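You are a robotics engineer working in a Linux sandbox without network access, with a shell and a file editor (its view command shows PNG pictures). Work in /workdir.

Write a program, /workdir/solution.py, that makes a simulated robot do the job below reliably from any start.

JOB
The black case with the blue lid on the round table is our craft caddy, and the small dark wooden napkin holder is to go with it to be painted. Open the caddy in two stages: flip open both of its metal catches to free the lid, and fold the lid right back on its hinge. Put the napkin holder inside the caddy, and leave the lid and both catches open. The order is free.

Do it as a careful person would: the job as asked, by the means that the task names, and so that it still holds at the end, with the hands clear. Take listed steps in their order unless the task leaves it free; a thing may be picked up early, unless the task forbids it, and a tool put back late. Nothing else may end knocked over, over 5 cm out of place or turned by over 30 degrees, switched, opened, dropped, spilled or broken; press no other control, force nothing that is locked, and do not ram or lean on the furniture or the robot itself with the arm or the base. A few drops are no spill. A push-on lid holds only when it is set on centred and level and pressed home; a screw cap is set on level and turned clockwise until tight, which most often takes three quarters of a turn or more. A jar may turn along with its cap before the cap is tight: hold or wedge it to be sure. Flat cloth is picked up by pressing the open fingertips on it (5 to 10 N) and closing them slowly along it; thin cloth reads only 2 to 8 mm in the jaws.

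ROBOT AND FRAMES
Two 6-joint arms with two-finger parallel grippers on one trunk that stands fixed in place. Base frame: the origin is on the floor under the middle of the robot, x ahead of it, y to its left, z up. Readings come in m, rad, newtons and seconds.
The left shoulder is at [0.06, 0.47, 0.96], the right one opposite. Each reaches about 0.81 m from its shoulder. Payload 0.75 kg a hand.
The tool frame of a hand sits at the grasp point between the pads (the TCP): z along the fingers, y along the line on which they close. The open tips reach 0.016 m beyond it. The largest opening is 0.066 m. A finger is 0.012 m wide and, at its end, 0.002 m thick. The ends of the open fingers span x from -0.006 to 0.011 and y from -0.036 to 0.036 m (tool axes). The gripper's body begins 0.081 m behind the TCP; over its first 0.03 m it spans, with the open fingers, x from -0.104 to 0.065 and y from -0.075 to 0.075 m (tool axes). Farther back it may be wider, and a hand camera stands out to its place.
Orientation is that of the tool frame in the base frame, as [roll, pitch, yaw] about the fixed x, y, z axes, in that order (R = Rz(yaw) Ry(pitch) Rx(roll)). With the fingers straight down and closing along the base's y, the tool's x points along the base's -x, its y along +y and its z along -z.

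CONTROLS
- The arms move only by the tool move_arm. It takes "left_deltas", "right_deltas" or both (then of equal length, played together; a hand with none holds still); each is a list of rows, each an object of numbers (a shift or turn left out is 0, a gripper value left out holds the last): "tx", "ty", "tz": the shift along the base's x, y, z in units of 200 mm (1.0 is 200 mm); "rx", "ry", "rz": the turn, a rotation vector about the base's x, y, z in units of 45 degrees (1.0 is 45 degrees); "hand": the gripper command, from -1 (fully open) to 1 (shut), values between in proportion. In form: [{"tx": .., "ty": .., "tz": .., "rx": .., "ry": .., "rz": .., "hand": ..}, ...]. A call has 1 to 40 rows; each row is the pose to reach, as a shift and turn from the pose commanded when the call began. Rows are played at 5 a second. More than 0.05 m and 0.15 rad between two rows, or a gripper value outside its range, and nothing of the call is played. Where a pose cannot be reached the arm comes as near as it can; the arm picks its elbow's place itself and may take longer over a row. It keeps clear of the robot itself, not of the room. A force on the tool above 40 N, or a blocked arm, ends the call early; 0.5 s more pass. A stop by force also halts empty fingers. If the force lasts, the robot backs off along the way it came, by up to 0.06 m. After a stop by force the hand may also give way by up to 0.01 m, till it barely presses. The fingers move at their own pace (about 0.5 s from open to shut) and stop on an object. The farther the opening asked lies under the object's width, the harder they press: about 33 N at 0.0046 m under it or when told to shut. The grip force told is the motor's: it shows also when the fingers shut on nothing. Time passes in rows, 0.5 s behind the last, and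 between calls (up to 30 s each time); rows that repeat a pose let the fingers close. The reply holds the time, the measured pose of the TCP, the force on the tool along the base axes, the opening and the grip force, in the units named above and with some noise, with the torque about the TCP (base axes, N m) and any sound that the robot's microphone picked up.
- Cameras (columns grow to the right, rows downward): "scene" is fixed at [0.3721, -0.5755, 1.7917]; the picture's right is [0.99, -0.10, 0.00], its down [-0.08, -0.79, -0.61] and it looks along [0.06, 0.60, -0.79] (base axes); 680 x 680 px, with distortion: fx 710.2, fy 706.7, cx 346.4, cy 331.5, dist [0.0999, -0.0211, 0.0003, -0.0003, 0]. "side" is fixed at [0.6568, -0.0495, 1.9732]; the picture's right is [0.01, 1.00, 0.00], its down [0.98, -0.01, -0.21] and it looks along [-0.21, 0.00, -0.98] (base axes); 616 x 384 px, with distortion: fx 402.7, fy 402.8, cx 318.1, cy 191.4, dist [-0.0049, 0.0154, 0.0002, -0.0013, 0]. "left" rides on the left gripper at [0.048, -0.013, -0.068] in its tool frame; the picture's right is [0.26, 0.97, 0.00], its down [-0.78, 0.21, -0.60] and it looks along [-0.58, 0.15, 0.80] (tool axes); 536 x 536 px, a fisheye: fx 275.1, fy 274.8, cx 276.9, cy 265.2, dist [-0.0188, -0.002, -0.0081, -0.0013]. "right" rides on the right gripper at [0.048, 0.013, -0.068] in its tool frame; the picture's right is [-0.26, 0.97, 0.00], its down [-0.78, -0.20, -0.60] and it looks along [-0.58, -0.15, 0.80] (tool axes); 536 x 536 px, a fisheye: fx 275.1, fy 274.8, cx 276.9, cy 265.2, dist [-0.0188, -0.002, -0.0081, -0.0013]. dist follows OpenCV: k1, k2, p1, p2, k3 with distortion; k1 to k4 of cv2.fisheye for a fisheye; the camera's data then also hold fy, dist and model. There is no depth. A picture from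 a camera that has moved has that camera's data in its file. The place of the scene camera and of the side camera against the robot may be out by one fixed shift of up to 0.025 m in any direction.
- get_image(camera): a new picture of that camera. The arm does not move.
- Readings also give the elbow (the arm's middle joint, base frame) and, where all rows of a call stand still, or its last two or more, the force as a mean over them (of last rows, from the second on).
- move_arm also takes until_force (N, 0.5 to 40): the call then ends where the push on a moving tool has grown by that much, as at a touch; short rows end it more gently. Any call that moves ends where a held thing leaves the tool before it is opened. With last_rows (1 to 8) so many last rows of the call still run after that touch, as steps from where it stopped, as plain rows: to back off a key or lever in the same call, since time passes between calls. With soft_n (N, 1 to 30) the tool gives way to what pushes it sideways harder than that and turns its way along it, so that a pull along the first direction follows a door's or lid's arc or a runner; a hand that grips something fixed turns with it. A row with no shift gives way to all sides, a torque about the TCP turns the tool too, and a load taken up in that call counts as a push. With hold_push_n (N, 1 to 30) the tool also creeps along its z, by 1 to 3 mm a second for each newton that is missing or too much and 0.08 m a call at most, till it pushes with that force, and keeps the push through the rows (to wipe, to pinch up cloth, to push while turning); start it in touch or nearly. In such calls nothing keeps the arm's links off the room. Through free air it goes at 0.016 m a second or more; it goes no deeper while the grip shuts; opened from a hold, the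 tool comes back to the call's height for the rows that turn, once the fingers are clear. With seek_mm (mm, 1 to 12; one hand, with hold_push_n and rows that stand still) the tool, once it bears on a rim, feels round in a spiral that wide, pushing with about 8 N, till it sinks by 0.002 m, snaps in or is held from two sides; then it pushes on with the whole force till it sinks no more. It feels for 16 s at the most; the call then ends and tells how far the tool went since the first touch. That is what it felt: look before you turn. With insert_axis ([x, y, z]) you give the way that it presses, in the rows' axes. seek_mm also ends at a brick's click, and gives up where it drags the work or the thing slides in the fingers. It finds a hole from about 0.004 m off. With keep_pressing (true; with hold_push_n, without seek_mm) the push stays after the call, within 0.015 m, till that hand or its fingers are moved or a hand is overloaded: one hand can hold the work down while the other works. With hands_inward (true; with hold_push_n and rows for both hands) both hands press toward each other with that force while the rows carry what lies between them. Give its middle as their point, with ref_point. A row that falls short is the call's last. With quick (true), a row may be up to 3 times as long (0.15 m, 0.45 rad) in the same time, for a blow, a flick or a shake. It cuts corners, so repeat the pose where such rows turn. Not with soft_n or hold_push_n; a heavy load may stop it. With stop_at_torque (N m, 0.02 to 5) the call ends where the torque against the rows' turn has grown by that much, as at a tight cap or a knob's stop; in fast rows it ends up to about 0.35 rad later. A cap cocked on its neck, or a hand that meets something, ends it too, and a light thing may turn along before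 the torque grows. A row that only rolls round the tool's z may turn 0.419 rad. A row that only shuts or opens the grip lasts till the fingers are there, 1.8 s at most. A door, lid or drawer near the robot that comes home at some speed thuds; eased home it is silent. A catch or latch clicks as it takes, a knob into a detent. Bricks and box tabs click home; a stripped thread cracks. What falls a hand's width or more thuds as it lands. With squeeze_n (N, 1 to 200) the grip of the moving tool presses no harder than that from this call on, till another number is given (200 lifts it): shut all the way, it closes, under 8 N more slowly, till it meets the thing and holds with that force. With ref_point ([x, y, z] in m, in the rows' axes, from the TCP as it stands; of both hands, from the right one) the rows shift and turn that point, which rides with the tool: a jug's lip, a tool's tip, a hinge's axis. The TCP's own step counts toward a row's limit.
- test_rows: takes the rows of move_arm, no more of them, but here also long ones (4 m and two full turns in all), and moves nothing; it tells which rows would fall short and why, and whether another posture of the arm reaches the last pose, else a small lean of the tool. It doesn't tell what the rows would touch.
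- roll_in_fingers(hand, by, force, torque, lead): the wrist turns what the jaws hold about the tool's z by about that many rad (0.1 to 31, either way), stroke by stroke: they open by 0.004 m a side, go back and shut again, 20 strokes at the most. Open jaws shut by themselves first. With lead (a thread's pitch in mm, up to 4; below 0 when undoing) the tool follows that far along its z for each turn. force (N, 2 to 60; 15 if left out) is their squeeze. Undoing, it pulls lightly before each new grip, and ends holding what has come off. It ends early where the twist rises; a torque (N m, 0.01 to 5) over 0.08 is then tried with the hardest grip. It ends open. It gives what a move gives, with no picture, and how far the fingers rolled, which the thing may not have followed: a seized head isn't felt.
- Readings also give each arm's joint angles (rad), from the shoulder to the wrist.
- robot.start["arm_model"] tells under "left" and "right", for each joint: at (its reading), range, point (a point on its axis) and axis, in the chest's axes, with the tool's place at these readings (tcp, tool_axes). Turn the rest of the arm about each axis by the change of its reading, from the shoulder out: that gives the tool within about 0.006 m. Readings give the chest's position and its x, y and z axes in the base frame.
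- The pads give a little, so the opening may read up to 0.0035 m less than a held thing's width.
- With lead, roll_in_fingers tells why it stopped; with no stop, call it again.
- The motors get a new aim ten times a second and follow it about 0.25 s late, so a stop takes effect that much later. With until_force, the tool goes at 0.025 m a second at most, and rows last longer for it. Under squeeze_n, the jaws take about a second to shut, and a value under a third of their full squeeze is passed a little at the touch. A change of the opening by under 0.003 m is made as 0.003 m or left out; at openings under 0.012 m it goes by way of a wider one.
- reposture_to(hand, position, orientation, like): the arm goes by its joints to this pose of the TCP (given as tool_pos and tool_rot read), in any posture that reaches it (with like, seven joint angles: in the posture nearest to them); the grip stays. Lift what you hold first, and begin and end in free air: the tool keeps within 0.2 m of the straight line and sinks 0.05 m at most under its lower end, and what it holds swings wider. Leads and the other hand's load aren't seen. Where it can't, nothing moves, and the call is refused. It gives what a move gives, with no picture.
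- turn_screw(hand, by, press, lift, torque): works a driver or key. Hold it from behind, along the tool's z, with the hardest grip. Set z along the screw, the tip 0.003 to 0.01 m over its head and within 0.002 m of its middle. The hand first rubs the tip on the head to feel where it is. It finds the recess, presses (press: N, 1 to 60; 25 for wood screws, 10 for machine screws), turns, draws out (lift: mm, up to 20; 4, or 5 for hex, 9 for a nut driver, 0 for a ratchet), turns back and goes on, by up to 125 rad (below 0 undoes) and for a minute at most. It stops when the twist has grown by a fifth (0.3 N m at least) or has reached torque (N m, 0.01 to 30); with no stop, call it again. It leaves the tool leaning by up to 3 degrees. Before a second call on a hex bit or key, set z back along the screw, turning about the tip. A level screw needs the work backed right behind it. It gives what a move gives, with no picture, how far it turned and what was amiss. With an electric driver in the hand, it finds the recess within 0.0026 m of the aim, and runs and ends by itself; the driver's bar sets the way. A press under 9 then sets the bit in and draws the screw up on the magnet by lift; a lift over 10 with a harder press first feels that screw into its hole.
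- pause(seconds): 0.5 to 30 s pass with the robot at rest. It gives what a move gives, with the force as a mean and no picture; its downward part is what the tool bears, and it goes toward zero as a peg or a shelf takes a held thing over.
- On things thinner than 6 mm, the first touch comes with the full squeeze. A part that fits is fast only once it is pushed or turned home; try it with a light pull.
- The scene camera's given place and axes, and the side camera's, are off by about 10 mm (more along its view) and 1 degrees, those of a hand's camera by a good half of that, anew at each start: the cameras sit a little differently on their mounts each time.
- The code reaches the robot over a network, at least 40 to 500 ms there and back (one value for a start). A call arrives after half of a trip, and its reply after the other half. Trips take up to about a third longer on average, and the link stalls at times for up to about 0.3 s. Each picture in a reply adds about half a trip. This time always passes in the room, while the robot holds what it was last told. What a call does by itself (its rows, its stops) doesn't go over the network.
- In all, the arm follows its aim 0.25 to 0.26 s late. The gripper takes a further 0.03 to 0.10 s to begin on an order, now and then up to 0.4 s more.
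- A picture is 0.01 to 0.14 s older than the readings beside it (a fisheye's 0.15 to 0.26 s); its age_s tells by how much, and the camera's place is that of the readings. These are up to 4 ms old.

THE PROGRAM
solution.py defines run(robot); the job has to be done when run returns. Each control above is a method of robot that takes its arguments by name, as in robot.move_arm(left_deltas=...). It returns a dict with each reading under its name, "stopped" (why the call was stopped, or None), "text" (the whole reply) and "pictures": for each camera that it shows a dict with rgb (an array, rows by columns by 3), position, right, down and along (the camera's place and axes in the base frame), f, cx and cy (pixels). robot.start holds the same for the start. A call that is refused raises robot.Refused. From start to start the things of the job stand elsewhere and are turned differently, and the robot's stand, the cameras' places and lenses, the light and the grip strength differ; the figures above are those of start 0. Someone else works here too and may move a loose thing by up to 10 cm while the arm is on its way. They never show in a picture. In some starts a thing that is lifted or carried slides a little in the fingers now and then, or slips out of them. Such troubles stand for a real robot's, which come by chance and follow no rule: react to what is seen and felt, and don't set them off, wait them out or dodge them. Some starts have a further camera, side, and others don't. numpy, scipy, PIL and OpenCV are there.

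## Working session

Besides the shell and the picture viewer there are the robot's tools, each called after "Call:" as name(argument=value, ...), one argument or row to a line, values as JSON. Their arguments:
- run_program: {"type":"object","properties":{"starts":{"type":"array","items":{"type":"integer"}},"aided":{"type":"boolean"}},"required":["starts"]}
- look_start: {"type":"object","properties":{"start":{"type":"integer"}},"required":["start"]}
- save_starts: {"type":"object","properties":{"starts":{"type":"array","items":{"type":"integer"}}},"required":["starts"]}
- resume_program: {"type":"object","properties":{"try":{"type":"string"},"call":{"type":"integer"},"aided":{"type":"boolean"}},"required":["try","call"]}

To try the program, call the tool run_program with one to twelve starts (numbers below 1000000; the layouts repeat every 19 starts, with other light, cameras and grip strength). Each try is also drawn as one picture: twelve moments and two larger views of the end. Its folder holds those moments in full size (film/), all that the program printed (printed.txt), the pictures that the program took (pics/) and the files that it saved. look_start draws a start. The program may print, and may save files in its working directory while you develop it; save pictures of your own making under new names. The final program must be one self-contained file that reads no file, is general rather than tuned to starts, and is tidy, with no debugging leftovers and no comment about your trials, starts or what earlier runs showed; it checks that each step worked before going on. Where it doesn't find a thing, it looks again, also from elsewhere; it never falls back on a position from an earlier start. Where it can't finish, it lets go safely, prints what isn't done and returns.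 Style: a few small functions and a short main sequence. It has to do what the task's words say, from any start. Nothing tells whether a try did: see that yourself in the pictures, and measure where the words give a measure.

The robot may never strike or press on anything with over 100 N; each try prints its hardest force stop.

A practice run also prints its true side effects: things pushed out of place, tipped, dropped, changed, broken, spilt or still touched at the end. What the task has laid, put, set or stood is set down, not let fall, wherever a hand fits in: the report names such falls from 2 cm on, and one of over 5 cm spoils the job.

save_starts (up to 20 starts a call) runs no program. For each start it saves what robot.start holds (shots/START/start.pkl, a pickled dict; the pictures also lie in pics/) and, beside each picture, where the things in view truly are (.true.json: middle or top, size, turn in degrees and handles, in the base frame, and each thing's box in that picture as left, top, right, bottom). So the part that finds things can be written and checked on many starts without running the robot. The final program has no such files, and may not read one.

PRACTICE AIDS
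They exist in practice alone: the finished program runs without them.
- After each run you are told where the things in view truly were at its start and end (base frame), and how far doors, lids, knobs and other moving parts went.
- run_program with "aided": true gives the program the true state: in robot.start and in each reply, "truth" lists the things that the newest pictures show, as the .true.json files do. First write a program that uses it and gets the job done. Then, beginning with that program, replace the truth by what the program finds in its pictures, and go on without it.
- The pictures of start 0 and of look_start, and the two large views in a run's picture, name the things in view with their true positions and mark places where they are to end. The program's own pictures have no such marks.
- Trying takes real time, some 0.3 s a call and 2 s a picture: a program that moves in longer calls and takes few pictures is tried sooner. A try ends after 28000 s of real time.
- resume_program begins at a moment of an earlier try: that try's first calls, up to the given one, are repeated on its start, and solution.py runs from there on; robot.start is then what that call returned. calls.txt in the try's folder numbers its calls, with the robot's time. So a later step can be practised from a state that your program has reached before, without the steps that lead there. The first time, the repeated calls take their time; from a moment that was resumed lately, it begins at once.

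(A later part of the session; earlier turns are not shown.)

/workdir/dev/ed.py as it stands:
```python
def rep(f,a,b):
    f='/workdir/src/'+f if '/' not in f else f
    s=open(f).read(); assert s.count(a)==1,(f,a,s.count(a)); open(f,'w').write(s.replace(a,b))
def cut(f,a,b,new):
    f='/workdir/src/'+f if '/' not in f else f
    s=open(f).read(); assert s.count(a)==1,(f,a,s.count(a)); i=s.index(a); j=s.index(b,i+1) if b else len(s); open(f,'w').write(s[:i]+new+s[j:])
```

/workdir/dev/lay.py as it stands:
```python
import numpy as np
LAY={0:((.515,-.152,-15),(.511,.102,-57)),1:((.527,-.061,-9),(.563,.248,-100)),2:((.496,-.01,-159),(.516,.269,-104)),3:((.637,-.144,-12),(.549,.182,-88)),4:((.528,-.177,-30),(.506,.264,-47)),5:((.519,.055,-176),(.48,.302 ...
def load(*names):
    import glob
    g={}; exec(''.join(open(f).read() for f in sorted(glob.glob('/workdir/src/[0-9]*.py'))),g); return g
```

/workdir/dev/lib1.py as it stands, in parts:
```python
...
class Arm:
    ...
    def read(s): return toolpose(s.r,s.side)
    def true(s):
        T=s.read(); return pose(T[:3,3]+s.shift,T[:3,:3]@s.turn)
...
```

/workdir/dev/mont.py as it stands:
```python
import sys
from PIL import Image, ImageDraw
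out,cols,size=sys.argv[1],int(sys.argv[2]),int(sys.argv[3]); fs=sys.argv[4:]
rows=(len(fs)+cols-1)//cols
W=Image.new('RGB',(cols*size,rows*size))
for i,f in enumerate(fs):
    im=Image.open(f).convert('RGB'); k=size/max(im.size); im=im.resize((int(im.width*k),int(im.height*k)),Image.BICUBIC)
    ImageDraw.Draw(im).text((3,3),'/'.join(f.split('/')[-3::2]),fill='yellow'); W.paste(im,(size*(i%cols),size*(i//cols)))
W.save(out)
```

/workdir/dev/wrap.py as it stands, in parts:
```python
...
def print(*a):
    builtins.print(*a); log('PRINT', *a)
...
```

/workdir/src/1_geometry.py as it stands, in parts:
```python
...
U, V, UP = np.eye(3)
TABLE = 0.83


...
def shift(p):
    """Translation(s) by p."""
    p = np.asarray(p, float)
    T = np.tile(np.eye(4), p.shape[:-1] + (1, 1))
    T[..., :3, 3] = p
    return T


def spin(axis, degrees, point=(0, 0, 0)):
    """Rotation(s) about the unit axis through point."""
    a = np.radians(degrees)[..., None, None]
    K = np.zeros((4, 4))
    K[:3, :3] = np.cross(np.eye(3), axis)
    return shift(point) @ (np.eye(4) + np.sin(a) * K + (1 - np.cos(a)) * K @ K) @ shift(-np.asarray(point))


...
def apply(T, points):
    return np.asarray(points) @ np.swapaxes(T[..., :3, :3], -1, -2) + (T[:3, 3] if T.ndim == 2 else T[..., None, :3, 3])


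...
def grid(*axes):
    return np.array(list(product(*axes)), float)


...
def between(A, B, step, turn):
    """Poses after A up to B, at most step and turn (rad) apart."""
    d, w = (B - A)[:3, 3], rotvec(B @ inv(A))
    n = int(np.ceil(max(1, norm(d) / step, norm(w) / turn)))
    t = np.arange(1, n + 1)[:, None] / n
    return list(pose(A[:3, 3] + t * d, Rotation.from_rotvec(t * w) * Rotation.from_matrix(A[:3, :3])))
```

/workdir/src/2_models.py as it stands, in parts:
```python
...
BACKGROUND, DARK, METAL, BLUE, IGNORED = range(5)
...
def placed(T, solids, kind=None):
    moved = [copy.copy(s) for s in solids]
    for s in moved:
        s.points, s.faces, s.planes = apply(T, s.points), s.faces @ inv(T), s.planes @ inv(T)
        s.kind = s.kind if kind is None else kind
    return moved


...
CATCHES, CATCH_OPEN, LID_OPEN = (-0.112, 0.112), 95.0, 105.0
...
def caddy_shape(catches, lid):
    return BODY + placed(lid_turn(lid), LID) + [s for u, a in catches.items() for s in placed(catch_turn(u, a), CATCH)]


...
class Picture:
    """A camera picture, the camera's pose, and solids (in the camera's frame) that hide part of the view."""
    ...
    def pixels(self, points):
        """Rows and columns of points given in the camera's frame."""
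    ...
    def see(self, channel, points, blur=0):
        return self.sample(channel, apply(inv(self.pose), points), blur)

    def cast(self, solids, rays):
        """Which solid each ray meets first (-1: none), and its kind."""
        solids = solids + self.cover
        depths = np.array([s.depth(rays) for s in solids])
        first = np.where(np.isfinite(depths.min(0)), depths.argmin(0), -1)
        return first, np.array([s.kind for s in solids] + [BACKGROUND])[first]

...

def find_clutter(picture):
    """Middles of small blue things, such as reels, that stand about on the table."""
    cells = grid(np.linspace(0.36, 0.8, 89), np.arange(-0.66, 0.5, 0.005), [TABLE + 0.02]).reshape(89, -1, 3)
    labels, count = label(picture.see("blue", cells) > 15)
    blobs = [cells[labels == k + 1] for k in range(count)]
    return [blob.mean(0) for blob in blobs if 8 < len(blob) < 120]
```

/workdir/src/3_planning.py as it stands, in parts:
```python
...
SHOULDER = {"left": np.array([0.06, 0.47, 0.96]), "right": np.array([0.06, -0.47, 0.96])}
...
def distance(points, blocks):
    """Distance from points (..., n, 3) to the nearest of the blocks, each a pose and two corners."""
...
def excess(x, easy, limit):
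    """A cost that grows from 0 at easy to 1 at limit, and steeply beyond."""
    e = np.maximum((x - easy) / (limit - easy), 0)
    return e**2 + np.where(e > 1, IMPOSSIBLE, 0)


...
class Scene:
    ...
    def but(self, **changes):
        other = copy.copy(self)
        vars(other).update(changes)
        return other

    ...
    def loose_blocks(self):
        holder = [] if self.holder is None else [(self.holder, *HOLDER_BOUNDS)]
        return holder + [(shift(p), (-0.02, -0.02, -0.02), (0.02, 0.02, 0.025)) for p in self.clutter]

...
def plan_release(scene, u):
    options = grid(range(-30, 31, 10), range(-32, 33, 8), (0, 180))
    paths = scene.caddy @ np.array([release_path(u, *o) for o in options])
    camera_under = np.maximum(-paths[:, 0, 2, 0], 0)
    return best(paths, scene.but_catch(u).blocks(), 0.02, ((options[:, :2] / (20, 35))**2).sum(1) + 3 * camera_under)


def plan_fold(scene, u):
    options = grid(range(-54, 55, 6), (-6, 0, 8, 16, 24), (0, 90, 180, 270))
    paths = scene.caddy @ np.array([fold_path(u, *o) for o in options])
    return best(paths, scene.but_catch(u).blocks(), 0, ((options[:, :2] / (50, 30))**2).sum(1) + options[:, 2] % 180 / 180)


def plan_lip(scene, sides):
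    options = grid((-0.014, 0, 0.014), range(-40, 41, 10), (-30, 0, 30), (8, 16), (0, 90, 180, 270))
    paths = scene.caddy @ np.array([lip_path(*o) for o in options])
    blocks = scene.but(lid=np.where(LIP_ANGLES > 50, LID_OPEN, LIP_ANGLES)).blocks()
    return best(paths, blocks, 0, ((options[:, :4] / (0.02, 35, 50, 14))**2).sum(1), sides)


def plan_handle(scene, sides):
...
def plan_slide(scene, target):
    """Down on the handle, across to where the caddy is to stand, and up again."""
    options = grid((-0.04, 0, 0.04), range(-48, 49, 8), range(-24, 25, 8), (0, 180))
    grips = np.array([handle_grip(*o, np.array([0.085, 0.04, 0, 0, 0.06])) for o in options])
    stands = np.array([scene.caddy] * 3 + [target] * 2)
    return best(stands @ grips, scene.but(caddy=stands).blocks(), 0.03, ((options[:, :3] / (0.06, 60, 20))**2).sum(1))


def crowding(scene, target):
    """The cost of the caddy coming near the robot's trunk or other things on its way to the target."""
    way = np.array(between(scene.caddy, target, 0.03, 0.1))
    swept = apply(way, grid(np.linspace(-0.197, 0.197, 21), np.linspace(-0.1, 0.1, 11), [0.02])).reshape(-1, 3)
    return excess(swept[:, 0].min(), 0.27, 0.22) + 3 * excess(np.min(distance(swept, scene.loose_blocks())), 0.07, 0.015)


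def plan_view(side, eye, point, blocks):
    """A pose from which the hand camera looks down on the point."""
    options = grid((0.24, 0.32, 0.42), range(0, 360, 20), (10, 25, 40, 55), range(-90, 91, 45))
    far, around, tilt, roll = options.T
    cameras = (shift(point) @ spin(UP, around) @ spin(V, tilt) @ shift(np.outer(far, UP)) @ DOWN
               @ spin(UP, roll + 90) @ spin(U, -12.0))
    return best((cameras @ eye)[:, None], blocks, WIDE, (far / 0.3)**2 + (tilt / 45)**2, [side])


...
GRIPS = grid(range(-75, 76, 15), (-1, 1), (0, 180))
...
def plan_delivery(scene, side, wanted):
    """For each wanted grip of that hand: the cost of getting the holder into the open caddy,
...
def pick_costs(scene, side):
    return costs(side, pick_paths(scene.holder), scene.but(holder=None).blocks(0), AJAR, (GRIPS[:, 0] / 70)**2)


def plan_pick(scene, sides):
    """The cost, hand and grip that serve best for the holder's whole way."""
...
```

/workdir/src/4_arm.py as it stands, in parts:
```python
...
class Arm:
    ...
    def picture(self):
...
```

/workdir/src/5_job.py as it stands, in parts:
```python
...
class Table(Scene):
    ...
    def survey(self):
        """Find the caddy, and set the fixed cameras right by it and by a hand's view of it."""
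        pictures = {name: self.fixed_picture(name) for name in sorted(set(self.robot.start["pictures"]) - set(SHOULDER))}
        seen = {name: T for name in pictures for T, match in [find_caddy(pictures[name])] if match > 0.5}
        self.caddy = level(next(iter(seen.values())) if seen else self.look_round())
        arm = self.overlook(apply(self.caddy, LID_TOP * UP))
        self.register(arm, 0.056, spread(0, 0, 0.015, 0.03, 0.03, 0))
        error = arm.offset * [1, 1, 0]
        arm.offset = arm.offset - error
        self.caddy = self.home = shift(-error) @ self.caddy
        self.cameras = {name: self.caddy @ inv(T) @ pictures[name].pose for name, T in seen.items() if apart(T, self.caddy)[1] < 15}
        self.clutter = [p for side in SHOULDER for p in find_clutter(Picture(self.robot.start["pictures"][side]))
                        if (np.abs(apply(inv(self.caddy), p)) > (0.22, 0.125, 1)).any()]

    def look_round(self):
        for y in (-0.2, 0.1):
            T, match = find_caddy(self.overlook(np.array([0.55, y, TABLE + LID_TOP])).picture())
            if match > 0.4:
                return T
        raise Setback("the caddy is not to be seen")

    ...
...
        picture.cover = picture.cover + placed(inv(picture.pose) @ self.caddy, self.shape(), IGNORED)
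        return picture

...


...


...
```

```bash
        arm = self.bring(plan.side, plan.path[0], WIDE if empty else None, 0.04 * empty)
        T = next((T for view in self.views() if (T := self.spot_caddy(*view)) is not None), self.caddy)
        if (apart(T, self.caddy) > (0.015, 4)).any():
            raise Setback("the caddy has been moved")
        if empty:
            self.register(arm)
        self.touched = True
        return arm

    def read_catch(self, arm, u):
        """See from the hand how much of the lid the hook still covers."""
        angles = (FREED, 12.0, 6.0, 0.0)
        self.catches[u] = FREED
        picture = self.register(arm)
        shapes = [caddy_shape({**self.catches, u: a}, 0) for a in angles]
        points = grid(u + np.linspace(-0.012, 0.012, 7), np.linspace(-0.135, -0.078, 39), (0.15, 0.165, 0.183))
        self.catches[u] = angles[picture.likeliest(self.caddy, shapes, points)]

    def read_lid(self):
        angles = (0.0, 35.0, 70.0, LID_OPEN)
        points = apply(lid_turn(angles), grid(np.linspace(-0.18, 0.18, 19), np.linspace(-0.09, 0.09, 10), [0.15])).reshape(-1, 3)
        picture, _ = next(self.views([apply(self.caddy, RIM * UP)]))
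        self.lid = angles[picture.likeliest(self.caddy, [caddy_shape(self.catches, a) for a in angles], points)]

    def behind_caddy(self, picture):
        """The picture, with the caddy noted as something that hides part of it."""
        picture.cover = picture.cover + placed(inv(picture.pose) @ self.caddy, self.shape(), IGNORED)
        return picture

    def find_holder(self):
        near = [] if self.holder is None else [self.holder[:3, 3]]
        for picture, slack in self.views(near + list(grid([0.52], (0.28, 0.05, -0.4), [TABLE]))):
            T, match = find_holder(self.behind_caddy(picture), self.caddy, slack)
            if match > 0.55:
                self.holder = level(T)
                return
        raise Setback("the napkin holder is not to be seen")


# ---------------------------------------------------------------- sliding the caddy into reach and back

def take_handle(arm, path):
    """Come down astride the carrying handle till the fingertips touch the lid, and grip it."""
    arm.settle(path[1:2], 0.05)
    arm.press(path[2], 4)
    arm.grip(0)
    if not 0.012 < arm.width() < 0.032:
        arm.grip(0.05)
        arm.move(path[1::-1])
        raise Setback("the fingers missed the caddy's handle")


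def slide_caddy(table, target):
    plan = plan_slide(table, target)
    arm = table.approach(plan, "the caddy's handle")
    take_handle(arm, plan.path)
    try:
        arm.move([shift(arm.above(plan.path[2]) * UP) @ plan.path[3]], step=0.008)
    finally:
        arm.grip(0.05)
    arm.move([arm.tool() @ inv(plan.path[3]) @ plan.path[4]])
    table.caddy = target
    table.track()
    if apart(table.caddy, target)[0] > 0.025:
        raise Setback("the caddy didn't come along")


def make_reachable(table, cost_in, centre, radii):
    """Slide the caddy to a place round centre if it has strayed from there, or if that makes the coming work much easier."""
    strayed = (apart(table.caddy, centre) > (max(radii) + 0.008, 12)).any()
    least, choice = IMPOSSIBLE if strayed else min(cost_in(table) - 3, IMPOSSIBLE), None
    if least < 4:
        return
    for radius, angle in [(0, 0), *product(radii, range(100, 261, 20))]:
        target = shift(apply(spin(UP, angle), radius * U)) @ centre
        cost = apart(target, table.home)[0] / 0.03 + crowding(table, target)
        if cost < least:
            cost += cost_in(table.but(caddy=target))
        if cost < least:
            cost += plan_slide(table, target).cost / 2
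        if cost < least:
            least, choice = cost, target
    if choice is not None:
        slide_caddy(table, choice)


# ---------------------------------------------------------------- the catches

def release_catch(table, u, attempt):
    """Press the shut fingertips on the lid behind the hook and spread them: one holds the caddy, one pushes the hook."""
    plan = plan_release(table, u)
    arm = table.approach(plan, "a catch")
    above, near, on_lid = shift((0, -0.003, 0.003)[attempt % 3] * table.caddy[:3, 1]) @ plan.path
    arm.settle([near], 0)
    arm.press(on_lid, 20 if attempt else 16)
    arm.grip(0.055, rows=7)
    arm.move([near, above])
    arm.grip(WIDE)
    table.track()
    table.read_catch(arm, u)
    if table.catches[u] < FREE:
        raise Setback("a catch stays shut")


def fold_catch(table, u):
    """Push the freed catch out and down till the fingertip rests on it at its stop."""
    plan = plan_fold(table, u)
    arm = table.approach(plan, "a catch")
    arm.settle(plan.path[1:2], 0)
    for stroke in (plan.path[2:4], plan.path[4:9], plan.path[9:-2]):
        arm.move(stroke, step=0.012)
        held_up = arm.above(stroke[-1])
        if held_up > 0.007:
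            break
    at_stop = RIM - 0.035 + 0.005 < apply(inv(table.caddy) @ arm.tool(), TIP)[2] < RIM + 0.015 and held_up > 0.005
    arm.settle([shift(0.03 * UP) @ arm.tool(), plan.path[-1]], within=0.01)
    arm.grip(WIDE)
    table.track()
    table.read_catch(arm, u)
    if table.catches[u] < FREE or not at_stop:
        raise Setback("a catch isn't right open")
    table.catches[u] = CATCH_OPEN


def catch_cost(scene, u):
    """How hard the work that is left on that catch would be."""
    cost = plan_release(scene, u).cost if scene.catches[u] < FREE else 0
    return 1.5 * (cost if cost >= IMPOSSIBLE else max(cost, plan_fold(scene, u).cost))


def open_catch(table, attempt, u):
    table.track()
    make_reachable(table, lambda scene: catch_cost(scene, u), table.caddy, np.arange(0.025, 0.16, 0.025))
    if table.catches[u] < FREE:
        release_catch(table, u, attempt)
    fold_catch(table, u)


# ---------------------------------------------------------------- the lid

def swing_by_lip(arm, path):
    arm.settle(path[1:2], 0)
    arm.move(path[2:], step=0.012)


def swing_by_handle(arm, path):
    take_handle(arm, path)
    try:
        arm.move(path[3:-1], step=0.012)
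    finally:
        arm.grip(0.05)
    arm.move(path[-1:])


def plan_lid(scene, sides):
    """The easier way to swing the lid: a plan, and the function that carries it out."""
    return min((plan_lip(scene, sides), swing_by_lip), (plan_handle(scene, sides), swing_by_handle), key=lambda p: p[0].cost)


def lid_costs(scene):
    """How hard the rest is with the holder left as it is till the lid is open, and with it taken first."""
    late = plan_lid(scene, scene.free_sides())[0].cost
    if scene.holder is not None:
        late += min(pick_costs(scene.but(lid=LID_OPEN), side).min() for side in SHOULDER)
    if scene.holder is None or late < 4:
        return late, np.inf
    early, side = min((pick_costs(scene, side).min(), side) for side in SHOULDER)
    return late, 3 + early + plan_lid(scene.but(holder=None), [OTHER[side]])[0].cost


def open_lid(table, attempt):
    if attempt:
        table.read_lid()
    table.track()
    if table.lid == LID_OPEN:
        return
    if table.carrier() is None:
        table.find_holder()
    make_reachable(table, lambda scene: min(lid_costs(scene)), table.home, [0.024])
    late, early = lid_costs(table)
    if early < late:
        pick_holder(table)
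    plan, swing = plan_lid(table, table.free_sides())
    swing(table.approach(plan, "the lid"), plan.path)
    table.lid = LID_OPEN
    table.park(plan.side)
    table.read_lid()
    table.track()
    if table.lid != LID_OPEN:
        raise Setback("the lid isn't right back")


# ---------------------------------------------------------------- the napkin holder

def take_plate(arm, holder, grip):
    """Go in on the holder with that grip and shut the fingers; draw back if they miss."""
    before, on_plate = pick_paths(holder)[grip, 1:3]
    arm.settle([before], AJAR, within=0.003)
    arm.move([on_plate], step=0.015)
    arm.grip(0)
    if not EMPTY < arm.width() < PLATE:
        arm.grip(AJAR)
        arm.move([before])
        raise Setback("the fingers missed the napkin holder")
    arm.load, arm.grip_index = inv(plate_grips()[grip]), grip


def pick_holder(table):
    """Look at the holder from close by, and take it by one of its plates."""
    cost, side, grip = plan_pick(table, SHOULDER)
    if cost >= IMPOSSIBLE:
        raise Setback("the napkin holder is out of reach")
    arm = table.bring(side, pick_paths(table.holder)[grip, 0], WIDE, height=0)
    T, match = find_nearby(table.behind_caddy(arm.picture()), HOLDER, table.holder, SEEN_FROM_HAND)
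    if match < 0.45:
        raise Setback("the napkin holder is not where it was")
    take_plate(arm, T, grip)
    table.holder = None
    arm.move(pick_paths(T)[grip, 3:], step=0.02)


def hand_over(table, giver, grip, stand):
    """Hold the holder out at stand, let the other hand take it with that grip, and draw back."""
    taker, given = table.arms[OTHER[giver.side]], stand @ inv(giver.load)
    table.bring(giver.side, given, height=0).settle([given], within=0.003)
    blocks = table.but(holder=stand).blocks(0) + [(given, (-0.105, -0.06, -0.25), (0.065, 0.06, -0.06))]
    taker.travel(stand @ plate_grips(0.08)[grip], blocks, WIDE)
    shape = HOLDER + placed(inv(giver.load), finger_shape(giver.width()), IGNORED)
    T, match = find_nearby(taker.picture(), shape, stand, spread(*[0.06] * 3, *[0.02] * 3), (-0.014, -0.007, 0, 0.007, 0.014))
    take_plate(taker, T if match > 0.4 else stand, grip)
    giver.load = None
    giver.grip(AJAR)
    giver.move([given @ shift(-0.07 * UP)], step=0.02)


def set_down(arm, path):
    """Lower the holder along the path till the ground bears it, let go and draw back."""
    arm.settle([path[0], shift(0.025 * UP) @ path[2]], step=0.02, within=0.003)
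    arm.press(path[2], 5)
    arm.move([shift(-0.002 * UP) @ arm.tool()])
    arm.load = None
    arm.grip(0.03, rows=2)
    arm.move(path[1::-1], step=0.02)


def stow_holder(table, attempt):
    table.track()
    if table.carrier() is None:
        table.find_holder()
        pick_holder(table)
    arm = table.carrier()
    _, grip, stand = plan_delivery(table, arm.side, np.arange(len(GRIPS)) == arm.grip_index)[arm.grip_index]
    if grip is not None:
        hand_over(table, arm, grip, stand)
    arm = table.carrier()
    plan = plan_place(table, arm.side, inv(arm.load))
    set_down(table.approach(plan, "the inside of the caddy"), plan.path)


# ---------------------------------------------------------------- the job

def look_over(table, attempt):
    table.survey()
    table.find_holder()


def withdraw(table, attempt):
    for side in SHOULDER:
        table.park(side)


def persist(table, attempts, step, *args):
    """Try the step till it works, and tell whether it did."""
    for attempt in range(attempts):
        try:
            step(table, attempt, *args)
            return True
        except (Setback, table.robot.Refused) as setback:
            print(f"Setback: {setback}.")
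    return False


def run(robot):
    table = Table(robot)
    if not persist(table, 3, look_over):
        print("Not done: nothing, as the caddy and the napkin holder were not both found.")
    elif not all(persist(table, 7, open_catch, u) for u in sorted(CATCHES, key=lambda u: -apply(table.caddy, u * U)[0])):
        print("Not done: a catch, the lid and the napkin holder.")
    elif not persist(table, 5, open_lid):
        print("Not done: the lid and the napkin holder.")
    elif not persist(table, 6, stow_holder):
        print("Not done: the napkin holder is not in the caddy.")
    persist(table, 2, withdraw)
E
cat > wrap.py <<'E'


# ======== DEV WRAPPER
import builtins, time, pickle, traceback, functools, inspect
np.set_printoptions(precision=1, suppress=True, linewidth=200)
_S = {'n': 0, 'truth': {}, 'table': None, 'calls': 0}
def log(*a):
    with open('log.txt', 'a') as f: builtins.print(*a, file=f)
def print(*a):
    builtins.print(*a); log('PRINT', *a)
def _note(r):
    _S['calls'] += 1
    for x in r.get('truth') or []: _S['truth'][x['name']] = x
def _state():
    T = _S['truth']
    if not T: return ''
    return 'TRUE ' + ' '.join(f"{T[k]['now']:.0f}" for k in sorted(T) if 'tool box' in k and 'now' in T[k]) + ''.join(
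        f" {k[:3]}{T[k].get('centre')}{T[k].get('yaw', T[k].get('turn', ''))}/{T[k].get('tilt')}" for k in ('tool box', 'napkin holder') if k in T)
def _p(T):
    return 'None' if T is None else f"({T[0,3]:.3f},{T[1,3]:.3f},{np.degrees(np.arctan2(T[1,0],T[0,0])):.0f})"
class _Robot:
    def __init__(s, r): s.r = r; s.start = r.start; s.Refused = r.Refused; _note(r.start)
    def __getattr__(s, k):
        def call(**kw):
            r = getattr(s.r, k)(**kw); _note(r)
            if k != 'get_image':
                for l in r['text'].split('\n'):
                    if not l.startswith(('time', 'left', 'right', 'chest', 'stops so', 'stopped in')): log('     >', l[:200])
            return r
        return call
def _wrap(owner, name, after):
    f = owner[name] if isinstance(owner, dict) else getattr(owner, name)
    @functools.wraps(f)
    def g(*a, **k):
        r = f(*a, **k); after(r, *a, **k); return r
    if isinstance(owner, dict): owner[name] = g
    else: setattr(owner, name, g)
def _before(name):
    f = globals()[name]
    @functools.wraps(f)
    def g(*a, **k):
        log(f"== {name} #{_S['calls']-1}", *[x for x in a if isinstance(x, (int, float))]); return f(*a, **k)
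    globals()[name] = g
def _tip(arm):
    t = _S['table']
    return '' if t is None or t.caddy is None else (1000 * apply(inv(t.caddy) @ arm.tool(), TIP)).round().astype(int)
def _played(r, arm, aims, op):
    log(f"  .{arm.side[0]} #{_S['calls']-1} n{len(aims)} tip{_tip(arm)} F{np.round(arm.reply[arm.side + '_ft_force']).astype(int)} w{1000*arm.width():.1f} d{joints(arm.side, arm.reading())[1]:.3f}", (r or '').replace('the force on the tool passed its limit', 'F')[:50])
_wrap(Arm, 'play', _played)
_wrap(Arm, 'move', lambda r, arm, path, *a, **k: log('    ~err', (1000 * difference(arm.tool(), path[-1])[3:]).round().astype(int), *arm.extra_sag))
_wrap(Arm, 'press', lambda r, arm, T, f: log(f"  pressed {f} above {1000*arm.above(T):.1f} tip{_tip(arm)} F{np.round(arm.reply[arm.side + '_ft_force']).astype(int)};"))
_wrap(Arm, 'renew_aim', lambda r, arm: log('    ~renew', (1000 * difference(arm.reading(), arm.aim)[3:]).round().astype(int)))
_wrap(Arm, 'find_eye', lambda r, arm, p: log('  eye', arm.side, 1000 * (arm.eye - inv(p.pose) @ arm.reading())[:3, 3], f"m{_S['fit'][3][1]:.2f}"))
def _fitted(r, pic, channel, shape, T, slack, *a, **k): _S['fit'] = (pic, channel, shape, r); _S['pose'] = pic.pose
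_wrap(Picture, 'fit', _fitted)
def _overlay(tag, pic, channel, shape, T):
    im = np.ascontiguousarray(np.asarray(pic.lens['rgb'])[..., ::-1])
    X, N, off, ok = pic.offsets(channel, placed(inv(pic.pose) @ T, shape), 3)
    for y, x, o, good in zip(*pic.pixels(X), off, ok):
        cv2.circle(im, (int(round(x)), int(round(y))), 1, (0, 255, 0) if good and abs(o) < 1.3 else (0, 255, 255) if good else (0, 0, 255), -1)
    cv2.imwrite(f"ov{_S['calls']-1:03d}_{tag}.jpg", im)
def _registered(pic, t, arm, *a):
    log(f"  register {arm.side[0]} #{_S['calls']-1} m{_S['fit'][3][1]:.2f} off{1000*arm.offset} z{arm.zeros}")
    _overlay('reg', pic, 'blue', t.shape(), t.caddy)
_wrap(Table, 'register', _registered)
_wrap(Table, 'survey', lambda r, t: log('  survey', _p(t.caddy), list(t.cameras), [(1000 * p[:2]).round() for p in t.clutter], _state()))
_wrap(Table, 'track', lambda r, t: log(f"  track m{_S['fit'][3][1]:.2f}", _p(t.caddy), f'away {1000*norm((t.caddy-t.home)[:3,3]):.0f}', _state()))
_wrap(Table, 'read_catch', lambda r, t, *a: log('  catches', list(t.catches.values())))
_wrap(Table, 'read_lid', lambda r, t: log('  lid', t.lid, _state()))
def _spotted(r, pic, *a):
    log(f"  holder m{r[1]:.2f}", _p(r[0]), '' if r[0] is None else f'z{r[0][2,3]:.3f}', _state())
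    if r[0] is not None: _overlay('hold', pic, 'dark', HOLDER, r[0])
_wrap(globals(), 'find_holder', _spotted)
def _nearby(r, pic, shape, T, *a):
    log(f"  nearby #{_S['calls']-1} m{r[1]:.2f}", 1000 * (inv(T) @ r[0])[:3, 3], np.degrees(rotvec(inv(T) @ r[0])), _state())
    _overlay('near', pic, 'dark', shape, r[0])
_wrap(globals(), 'find_nearby', _nearby)
_wrap(Table, '__init__', lambda r, t, *a: _S.update(table=t))
_approach = Table.approach
def _approach2(t, plan, what):
    log(f'  plan {what} {plan.side} cost {plan.cost:.1f} z', np.array2string((inv(t.caddy) @ plan.path[2])[:3, 2], precision=2), f'd{joints(plan.side, plan.path)[1].max():.3f}')
    return _approach(t, plan, what)
Table.approach = _approach2
_wrap(globals(), 'plan_pick', lambda r, *a: log('  pick', f'{r[0]:.1f}', r[1], None if r[2] is None else GRIPS[r[2]]))
for _n in 'slide_caddy release_catch fold_catch open_lid swing_by_lip swing_by_handle pick_holder hand_over set_down'.split(): _before(_n)
def _routed(way, side, start, goal, blocks, hand):
    g = np.minimum(distance(apply(way, hand), blocks).min(-1), arm_gap(side, way, blocks))
    log(f'    ~route {side[0]} legs {len(way)//10} gap min {1000*g.min():.0f} ends {1000*g[0]:.0f} {1000*g[-1]:.0f}')
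_wrap(globals(), 'route', _routed)
_SAG = []
def _sagged(r, arm, path, *a, **k):
    _SAG.append((arm.side, inspect.stack()[2].function, joints(arm.side, arm.aim)[0], joints(arm.side, arm.reading())[0], arm.angles_for(path[-1]) - arm.zeros, arm.way.copy(), arm.aim_known, arm.load is not None))
    pickle.dump(_SAG, open('sag.pkl', 'wb'))
_wrap(Arm, 'move', _sagged)
_run = run
def run(robot):
    t0 = time.process_time()
    try: _run(_Robot(robot))
    except Exception: log(traceback.format_exc()); raise
    finally: log('END', _state(), f'cpu {time.process_time()-t0:.0f}s')
E
cat > lg.sh <<'E'
#!/bin/bash
# lg.sh folder [mid|all]
if [ "$2" = all ]; then cat $1/log.txt; elif [ "$2" = mid ]; then grep -v "    ~" $1/log.txt; else grep -vE "^ +(~|\.[lr] .*[0-9] ?$|eye)" $1/log.txt; fi | sed -E 's/ +/ /g' | cut -c1-170
E
./mk.sh; cat > c1.py <<'E'
from lay import *; globals().update(load()); import pickle,json,glob
P=lambda t:shift([t[0],t[1],TABLE])@spin(UP,float(t[2]))
for s in range(19):
    st=pickle.load(open(f'/workdir/shots/{s}/start.pkl','rb')); c=P(LAY[s][0])
    t=json.load(open(glob.glob(f'/workdir/shots/{s}/pics/*right.true.json')[0])); t=t if isinstance(t,list) else t['things']
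    print(s,[x['centre'][:2] for x in t if 'reel' in x['name']],{n:[p[:2].round(3).tolist() for p in find_clutter(Picture(st['pictures'][n])) if (np.abs(apply(inv(c), p)) > (0.22, 0.125, 1)).any()] for n in SHOULDER})
E
OMP_NUM_THREADS=1 python c1.py
```

```text
0 [[0.5, -0.522]] {'left': [[0.743, 0.147], [0.783, 0.12]], 'right': [[0.466, -0.531], [0.789, -0.26]]}
1 [] {'left': [[0.602, 0.214]], 'right': []}
2 [[0.5, -0.378]] {'left': [], 'right': [[0.491, -0.367]]}
3 [] {'left': [], 'right': [[0.631, -0.44]]}
4 [[0.457, -0.4]] {'left': [[0.786, 0.122]], 'right': [[0.452, -0.413], [0.6, 0.036], [0.773, -0.295], [0.795, 0.053]]}
5 [[0.464, -0.4]] {'left': [], 'right': [[0.468, -0.382], [0.658, -0.224]]}
6 [[0.55, -0.484]] {'left': [[0.77, 0.071], [0.774, 0.085]], 'right': [[0.542, -0.467]]}
7 [] {'left': [], 'right': [[0.588, -0.582]]}
8 [[0.55, -0.471]] {'left': [[0.727, 0.143], [0.776, 0.099]], 'right': [[0.535, -0.465], [0.788, -0.16]]}
9 [[0.546, -0.5]] {'left': [], 'right': [[0.515, -0.46], [0.668, -0.171], [0.708, -0.124], [0.766, -0.009], [0.78, -0.076]]}
10 [[0.468, -0.3]] {'left': [[0.795, -0.261]], 'right': []}
11 [[0.5, -0.469]] {'left': [], 'right': [[0.492, -0.46]]}
12 [[0.461, -0.4]] {'left': [[0.778, 0.203], [0.792, -0.245]], 'right': [[0.438, -0.397]]}
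13 [[0.5, -0.325]] {'left': [], 'right': [[0.785, 0.152], [0.791, -0.046]]}
14 [[0.5, -0.369]] {'left': [[0.691, -0.208], [0.786, 0.18]], 'right': [[0.728, 0.13]]}
15 [[0.5, -0.564]] {'left': [], 'right': [[0.51, -0.573], [0.676, 0.089]]}
16 [[0.5, -0.415]] {'left': [], 'right': [[0.486, -0.419]]}
17 [[0.5, -0.429]] {'left': [], 'right': [[0.489, -0.416], [0.594, -0.266], [0.653, -0.237]]}
18 [[0.5, -0.429]] {'left': [], 'right': [[0.495, -0.441], [0.61, -0.287], [0.786, -0.178]]}
```

```bash
cd /workdir && python dev/mont.py view/a.png 3 440 $(for s in 10 13 14 9 4 3; do ls shots/$s/pics/*right.png; done)
```

```text
(no output)
```

View /workdir/view/a.png

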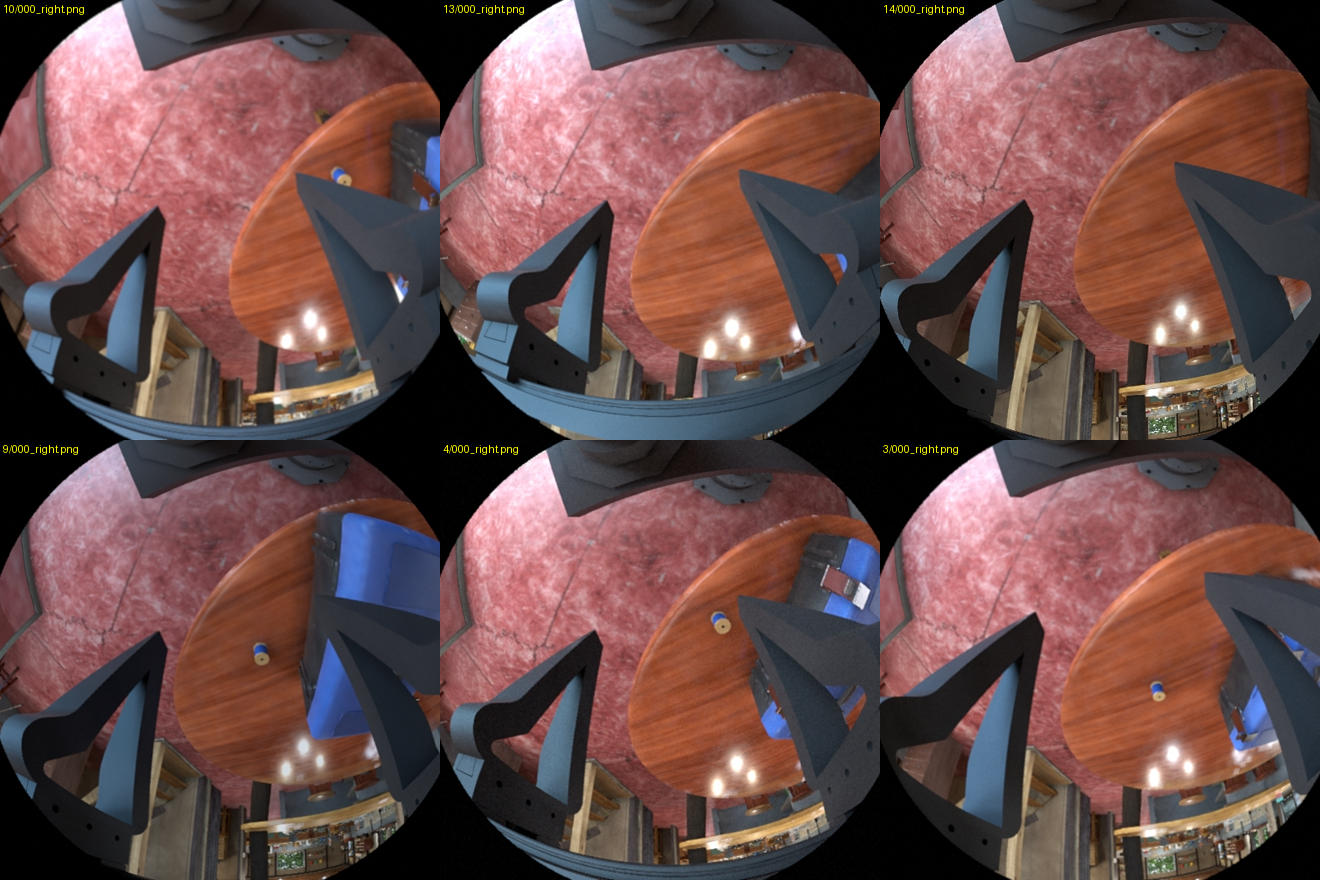

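```bash
cd /workdir/dev && cat > ch.py <<'E'
from ed import *
cut('2_models.py','def find_clutter(',None,'''def find_clutter(picture):
    """Middles of small blue things, such as reels, that stand free on the table."""
    cells = grid(np.linspace(0.36, 0.8, 111), np.arange(-0.66, 0.5, 0.004), [TABLE + 0.02]).reshape(111, -1, 3)
    labels, count = label(picture.see("blue", cells) > 40)
    blobs = [cells[labels == k + 1] for k in range(count)]
    return [blob.mean(0) for blob in blobs if 8 < len(blob) < 200
            and (picture.cast([], apply(inv(picture.pose), blob))[0] < 0).all()]
''')
E
python ch.py; cat > c1.py <<'E'
from lay import *; globals().update(load()); import pickle,json,glob
P=lambda t:shift([t[0],t[1],TABLE])@spin(UP,float(t[2]))
class Rb: pass
ims=[]
for s in range(19):
    st=pickle.load(open(f'/workdir/shots/{s}/start.pkl','rb')); c=P(LAY[s][0])
    t=json.load(open(glob.glob(f'/workdir/shots/{s}/pics/*right.true.json')[0])); t=t if isinstance(t,list) else t['things']
    out={}
    for n in st['pictures']:
        p=Picture(st['pictures'][n]); p.cover=placed(inv(p.pose)@c,caddy_shape(dict.fromkeys(CATCHES,0),0),IGNORED)
        r=[q[:2].round(3).tolist() for q in find_clutter(p)]
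        if r: out[n]=r
    print(s,[x['centre'][:2] for x in t if 'reel' in x['name']],out)
    cells=grid(np.linspace(0.9,0.1,161),np.linspace(0.65,-0.75,281),[TABLE]).reshape(161,-1,3)
    im=np.zeros((161,281,3))
    for n in ('right','scene','side'):
        if n in st['pictures']:
            p=Picture(st['pictures'][n]); rgb=np.asarray(p.lens['rgb'],np.float32)
            v=np.stack([map_coordinates(rgb[...,k],p.pixels(apply(inv(p.pose),cells)),order=1,cval=np.nan) for k in (2,1,0)],-1)
            im=np.where(np.isfinite(v),v,im)
    im=im.astype(np.uint8).copy()
    for x in (0.3,0.4): cv2.line(im,(0,int((0.9-x)*200)),(281,int((0.9-x)*200)),(0,255,255))
    for y in (0,-0.4): cv2.line(im,(int((0.65-y)*200),0),(int((0.65-y)*200),161),(0,255,255))
    cv2.putText(im,str(s),(3,14),0,0.5,(255,255,255)); ims.append(im)
ims.append(ims[0]*0); cv2.imwrite('/workdir/view/a.png',np.vstack([np.hstack(ims[i:i+4]) for i in range(0,20,4)]))
E
OMP_NUM_THREADS=1 python c1.py
```

```text
0 [[0.5, -0.522]] {'right': [[0.467, -0.533], [0.79, -0.26]]}
1 [] {'scene': [[0.608, -0.307]]}
2 [[0.5, -0.378]] {'right': [[0.491, -0.367]]}
3 [] {'right': [[0.631, -0.439]]}
4 [[0.457, -0.4]] {'scene': [[0.459, -0.387]], 'right': [[0.452, -0.415]]}
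5 [[0.464, -0.4]] {'scene': [[0.459, -0.414]], 'right': [[0.467, -0.383]]}
6 [[0.55, -0.484]] {'right': [[0.542, -0.467]]}
7 [] {'right': [[0.589, -0.582]]}
8 [[0.55, -0.471]] {'right': [[0.534, -0.466]], 'side': [[0.558, -0.481]]}
9 [[0.546, -0.5]] {'right': [[0.515, -0.459]]}
10 [[0.468, -0.3]] {'scene': [[0.479, -0.308]], 'right': [[0.47, -0.289]]}
11 [[0.5, -0.469]] {'right': [[0.491, -0.458]]}
12 [[0.461, -0.4]] {'right': [[0.438, -0.396]], 'side': [[0.448, -0.406]]}
13 [[0.5, -0.325]] {'scene': [[0.532, -0.345]]}
14 [[0.5, -0.369]] {}
15 [[0.5, -0.564]] {'scene': [[0.682, 0.07]], 'right': [[0.509, -0.573]]}
16 [[0.5, -0.415]] {'right': [[0.486, -0.419]]}
17 [[0.5, -0.429]] {'scene': [[0.441, -0.497]], 'right': [[0.489, -0.418]]}
18 [[0.5, -0.429]] {'right': [[0.495, -0.442]]}
```

View /workdir/view/a.png

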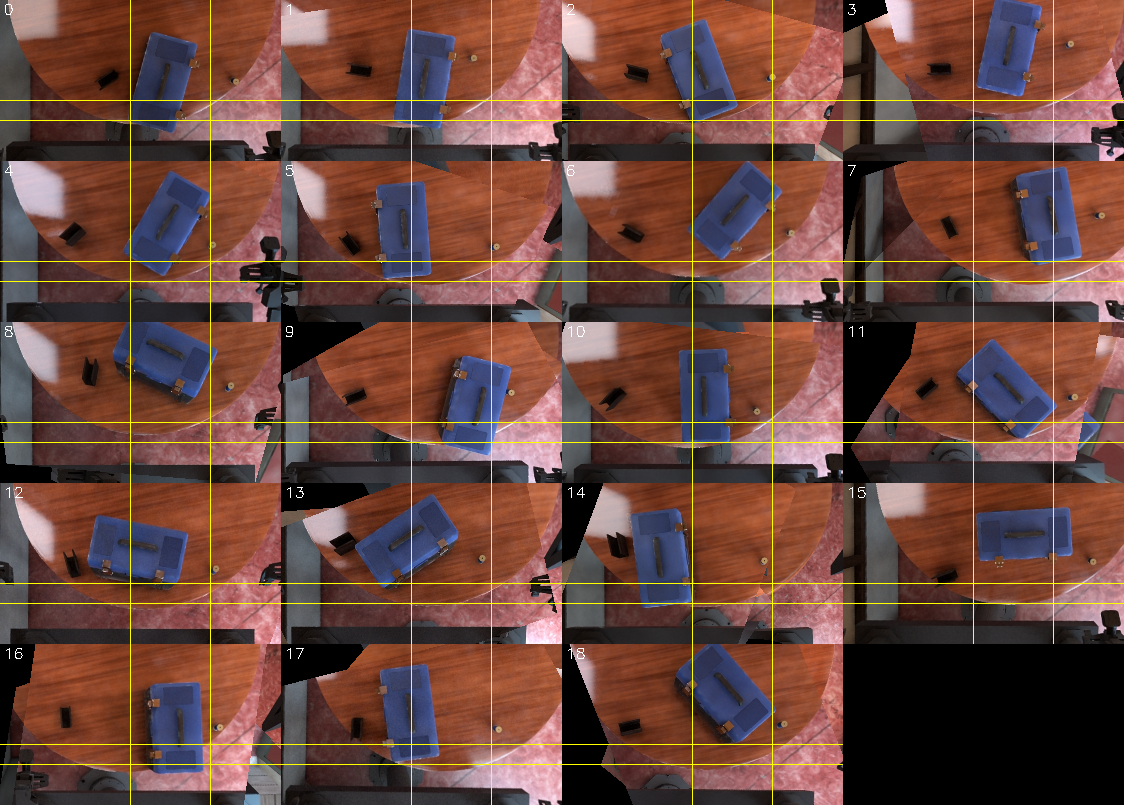

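```bash
cd /workdir/dev && cat > ch.py <<'E'
from ed import *
rep('1_geometry.py','TABLE = 0.83\n','TABLE, TABLE_MIDDLE, TABLE_RADIUS = 0.83, (0.95, -0.05), 0.68\n')
cut('3_planning.py','def crowding(','def plan_view(','''def crowding(scene, target):
    """The cost of the caddy coming near the table's edge, the robot's trunk or other things on its way to the target."""
    way = np.array(between(scene.caddy, target, 0.03, 0.1))
    swept = apply(way, grid(np.linspace(-0.197, 0.197, 21), np.linspace(-0.1, 0.1, 11), [0.02])).reshape(-1, 3)
    return (excess(TABLE_RADIUS - norm(target[:2, 3] - TABLE_MIDDLE), 0.14, 0.08) + excess(swept[:, 0].min(), 0.27, 0.22)
            + 3 * excess(np.min(distance(swept, scene.loose_blocks())), 0.07, 0.015))


''')
cut('5_job.py','        self.clutter = [p for side','    def look_round','''        for name, picture in pictures.items():
            picture.pose = self.cameras.get(name, picture.pose)
        pictures.update({side: Picture(self.robot.start["pictures"][side]) for side in SHOULDER})
        self.clutter = [p for picture in pictures.values() for p in find_clutter(self.behind_caddy(picture))]

''')
E
python ch.py; ./mk.sh; cat > p5.py <<'E'
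# offline: which slides would be chosen
from lay import *; G=load(); globals().update(G); import sys,time
from multiprocessing import Pool
P=lambda t:shift([t[0],t[1],TABLE])@spin(UP,float(t[2]))
REEL={0:(.5,-.522),1:(.6,-.3),2:(.5,-.378),3:(.63,-.44),4:(.457,-.4),5:(.464,-.4),6:(.55,-.484),7:(.59,-.58),8:(.55,-.471),9:(.546,-.5),10:(.468,-.3),11:(.5,-.469),12:(.461,-.4),13:(.5,-.325),14:(.5,-.369),15:(.5,-.564),16:(.5,-.415),17:(.5,-.429),18:(.5,-.429)}
class Fake(Scene):
    def free_sides(self): return list(SHOULDER)
def one(s):
    t=Fake(); t.caddy=t.home=P(LAY[s][0]); t.holder=P(LAY[s][1]); t.clutter=[np.array([*REEL[s],.85])]; o=[f'{s:2}']; t0=time.time()
    def slide(t,target): o.append(f'slide{(1000*(target-t.home)[:2,3]).round().astype(int)}c{crowding(t,target):.1f}s{plan_slide(t,target).cost:.1f}'); t.caddy=target
    G['slide_caddy']=slide
    for u in sorted(CATCHES,key=lambda u:-apply(t.caddy,u*U)[0]):
        make_reachable(t,lambda sc:catch_cost(sc,u),t.caddy,np.arange(0.025,0.16,0.025))
        o.append('/'.join(f'{p.cost:.1f}{p.side[0]}' for p in (plan_release(t,u),plan_fold(t,u)))); t.catches[u]=CATCH_OPEN
    make_reachable(t,lambda sc:min(lid_costs(sc)),t.home,[0.024])
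    l,e=lid_costs(t); p,f=plan_lid(t,SHOULDER); o.append(f'late{l:.1f} early{e:.1f} {f.__name__[9:]}{p.cost:.1f}{p.side[0]}')
    t.lid=LID_OPEN if l<=e else 0.0; c,sd,g=plan_pick(t,SHOULDER); o.append(f'pick{c:.1f}{sd} {time.time()-t0:.0f}s')
    return ' '.join(o)
print('\n'.join(Pool(2).map(one,[int(a) for a in sys.argv[1:]] or LAY,1)))
E
OMP_NUM_THREADS=1 python p5.py
```

```text
 0 2.3r/0.6r 0.2r/0.1r late0.7 earlyinf lip0.4r pick9.8left 3s
 1 slide[-70 -26]c0.2s1.5 1.9r/0.5r 0.2r/0.1r slide[-18 -15]c0.0s1.0 late1.3 earlyinf lip0.6r pick4.7left 11s
 2 slide[-38  32]c0.7s1.0 3.6l/0.6l 1.8r/0.2l slide[0 0]c0.1s1.0 late1.0 earlyinf handle1.0r pick3.7left 9s
 3 slide[-141  -51]c0.0s2.1 1.3r/0.5r 0.1r/0.1r slide[-18 -15]c0.0s1.4 late1.9 earlyinf lip1.6r pick10.0left 10s
 4 1.6r/0.4r 0.5r/0.1r late0.9 earlyinf lip0.9r pick8.7left 3s
 5 slide[-70  26]c0.2s1.2 2.1l/0.6l 0.2l/0.1l slide[-12 -21]c0.0s1.5 late3.4 earlyinf handle3.4r pick1.8left 12s
 6 slide[-94 -34]c0.0s4.0 1.4r/0.3r 0.8r/0.1r slide[-18 -15]c0.0s2.8 late2.0 earlyinf lip1.9r pick11.6left 16s
 7 slide[-117  -43]c0.0s0.3 1.6r/1.6r 0.0r/0.2r slide[0 0]c0.0s0.3 late2.0 earlyinf handle1.0r pick10.3left 9s
 8 slide[-141  -51]c0.7s1.9 2.0r/0.6r 0.0r/0.1r slide[-24   0]c0.5s1.3 late2.4 earlyinf lip1.7r pick10.2left 9s
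 9 slide[-47 -17]c0.9s0.2 1.0r/5.0r 0.0r/0.9r slide[0 0]c0.1s0.1 late0.2 earlyinf handle0.2r pick9.1left 6s
10 slide[-117  -43]c0.4s1.5 1.9r/0.6r 0.1r/0.1r slide[-12 -21]c0.0s1.1 late1.1 earlyinf lip1.1r pick9.6left 11s
11 slide[-50 -87]c0.0s0.4 2.6r/1.0r 0.0r/0.1r slide[ -4 -24]c0.0s0.3 late3.8 earlyinf lip3.8r pick8.7left 13s
12 1.4l/0.3l 0.7r/0.3r late1.2 earlyinf lip1.2r pick3.2left 2s
13 slide[-94 -34]c0.1s1.0 2.7r/0.2r 1.5l/0.5r slide[-12  21]c0.0s0.9 late5.7 early311.2 lip5.5l pick0.6left 18s
14 slide[ -63 -108]c0.9s1.9 4.5r/1.0r 0.3r/0.1r slide[ -4 -24]c0.5s1.9 late4.7 early7.5 handle1.0l pick100.0None 10s
15 3.0r/0.3r 5.7r/1.0r late2.6 earlyinf lip2.6r pick11.8left 13s
16 slide[-50 -87]c0.8s0.3 1.2r/4.3r 0.0r/0.6r slide[0 0]c0.1s0.3 late0.4 earlyinf handle0.3r pick8.8left 6s
17 slide[-141   51]c1.1s4.8 2.2l/0.6l 0.3l/0.1l slide[-12 -21]c0.1s3.2 late3.7 earlyinf handle3.7r pick6.3left 10s
18 slide[-115  -96]c0.7s1.0 3.1r/1.5r 0.0r/0.2r late0.6 earlyinf lip0.6r pick8.6left 10s
```

```bash
cd /workdir/dev && cat > p6.py <<'E'
exec(open('p5.py').read().split('def one')[0])
np.set_printoptions(precision=1,suppress=True,linewidth=200)
def mk(s):
    t=Fake(); t.caddy=t.home=P(LAY[s][0]); t.holder=P(LAY[s][1]); t.clutter=[np.array([*REEL[s],.85])]; t.catches=dict.fromkeys(CATCHES,CATCH_OPEN); return t
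t=mk(18); t.caddy=shift([-.115,-.096,0])@t.home
for a in range(100,261,40):
    T=shift(apply(spin(UP,a),0.024*U))@t.home; sc=t.but(caddy=T)
    print(a,round(crowding(t,T),1),np.array([plan_lip(sc,SHOULDER).cost,plan_handle(sc,SHOULDER).cost,plan_slide(t,T).cost]))
t=mk(14)
for d in ([0,0,0],[-.004,-.024,0],[-.024,0,0],[0,-.035,0]):
  sc=t.but(caddy=shift(d)@t.home)
  for lid in (0.0,LID_OPEN):
    c=pick_costs(sc.but(lid=lid),'left'); w=c<100
    print(d,lid,[(GRIPS[i].astype(int).tolist(),round(c[i],1),round(p[0],1)) for i,p in enumerate(plan_delivery(sc,'left',w)) if w[i]][:8] if w.any() else None)
E
OMP_NUM_THREADS=1 python p6.py
```

```text
100 0.5 [105.2 311.4   1.3]
140 0.5 [104.3 309.1   0.9]
180 0.5 [103.7 308.2   0.9]
220 0.7 [103.4 309.2   0.9]
260 1.0 [103.3 311.6   0.9]
[0, 0, 0] 0.0 [([-75, -1, 180], np.float64(2.8), np.float64(101.9)), ([-75, 1, 180], np.float64(2.3), np.float64(101.4)), ([-60, -1, 0], np.float64(2.5), np.float64(4.1)), ([-60, -1, 180], np.float64(1.2), np.float64(4.1)), ([-60, 1, 0], np.float64(2.2), np.float64(101.4)), ([-60, 1, 180], np.float64(1.1), np.float64(101.9)), ([-45, -1, 0], np.float64(0.7), np.float64(101.9)), ([-45, -1, 180], np.float64(0.6), np.float64(1.0))]
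[0, 0, 0] 105.0 None
[-0.004, -0.024, 0] 0.0 [([-75, -1, 180], np.float64(2.8), np.float64(102.0)), ([-75, 1, 180], np.float64(2.3), np.float64(101.7)), ([-60, -1, 0], np.float64(2.5), np.float64(101.4)), ([-60, -1, 180], np.float64(1.2), np.float64(101.6)), ([-60, 1, 0], np.float64(2.2), np.float64(101.3)), ([-60, 1, 180], np.float64(1.0), np.float64(101.7)), ([-45, -1, 0], np.float64(0.7), np.float64(101.7)), ([-45, -1, 180], np.float64(0.6), np.float64(1.5))]
[-0.004, -0.024, 0] 105.0 [([0, -1, 180], np.float64(3.6), np.float64(104.1))]
[-0.024, 0, 0] 0.0 [([-75, -1, 180], np.float64(2.8), np.float64(101.9)), ([-75, 1, 180], np.float64(2.4), np.float64(101.4)), ([-60, -1, 0], np.float64(2.5), np.float64(101.8)), ([-60, -1, 180], np.float64(1.2), np.float64(102.0)), ([-60, 1, 0], np.float64(2.2), np.float64(101.4)), ([-60, 1, 180], np.float64(1.3), np.float64(101.9)), ([-45, -1, 0], np.float64(0.7), np.float64(101.6)), ([-45, -1, 180], np.float64(0.6), np.float64(0.9))]
[-0.024, 0, 0] 105.0 None
[0, -0.035, 0] 0.0 [([-75, -1, 180], np.float64(2.8), np.float64(102.0)), ([-75, 1, 180], np.float64(2.3), np.float64(101.7)), ([-60, -1, 0], np.float64(2.5), np.float64(101.5)), ([-60, -1, 180], np.float64(1.2), np.float64(101.9)), ([-60, 1, 0], np.float64(2.2), np.float64(101.2)), ([-60, 1, 180], np.float64(1.0), np.float64(101.2)), ([-45, -1, 0], np.float64(0.7), np.float64(101.6)), ([-45, -1, 180], np.float64(0.6), np.float64(2.0))]
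[0, -0.035, 0] 105.0 [([-45, -1, 0], np.float64(2.2), np.float64(101.6)), ([-45, -1, 180], np.float64(2.1), np.float64(2.0)), ([-30, -1, 0], np.float64(2.1), np.float64(1.4)), ([-30, -1, 180], np.float64(1.7), np.float64(5.1)), ([-15, -1, 0], np.float64(1.9), np.float64(101.4)), ([-15, -1, 180], np.float64(1.5), np.float64(303.2)), ([0, -1, 0], np.float64(2.5), np.float64(303.1)), ([0, -1, 180], np.float64(1.8), np.float64(303.1))]
```

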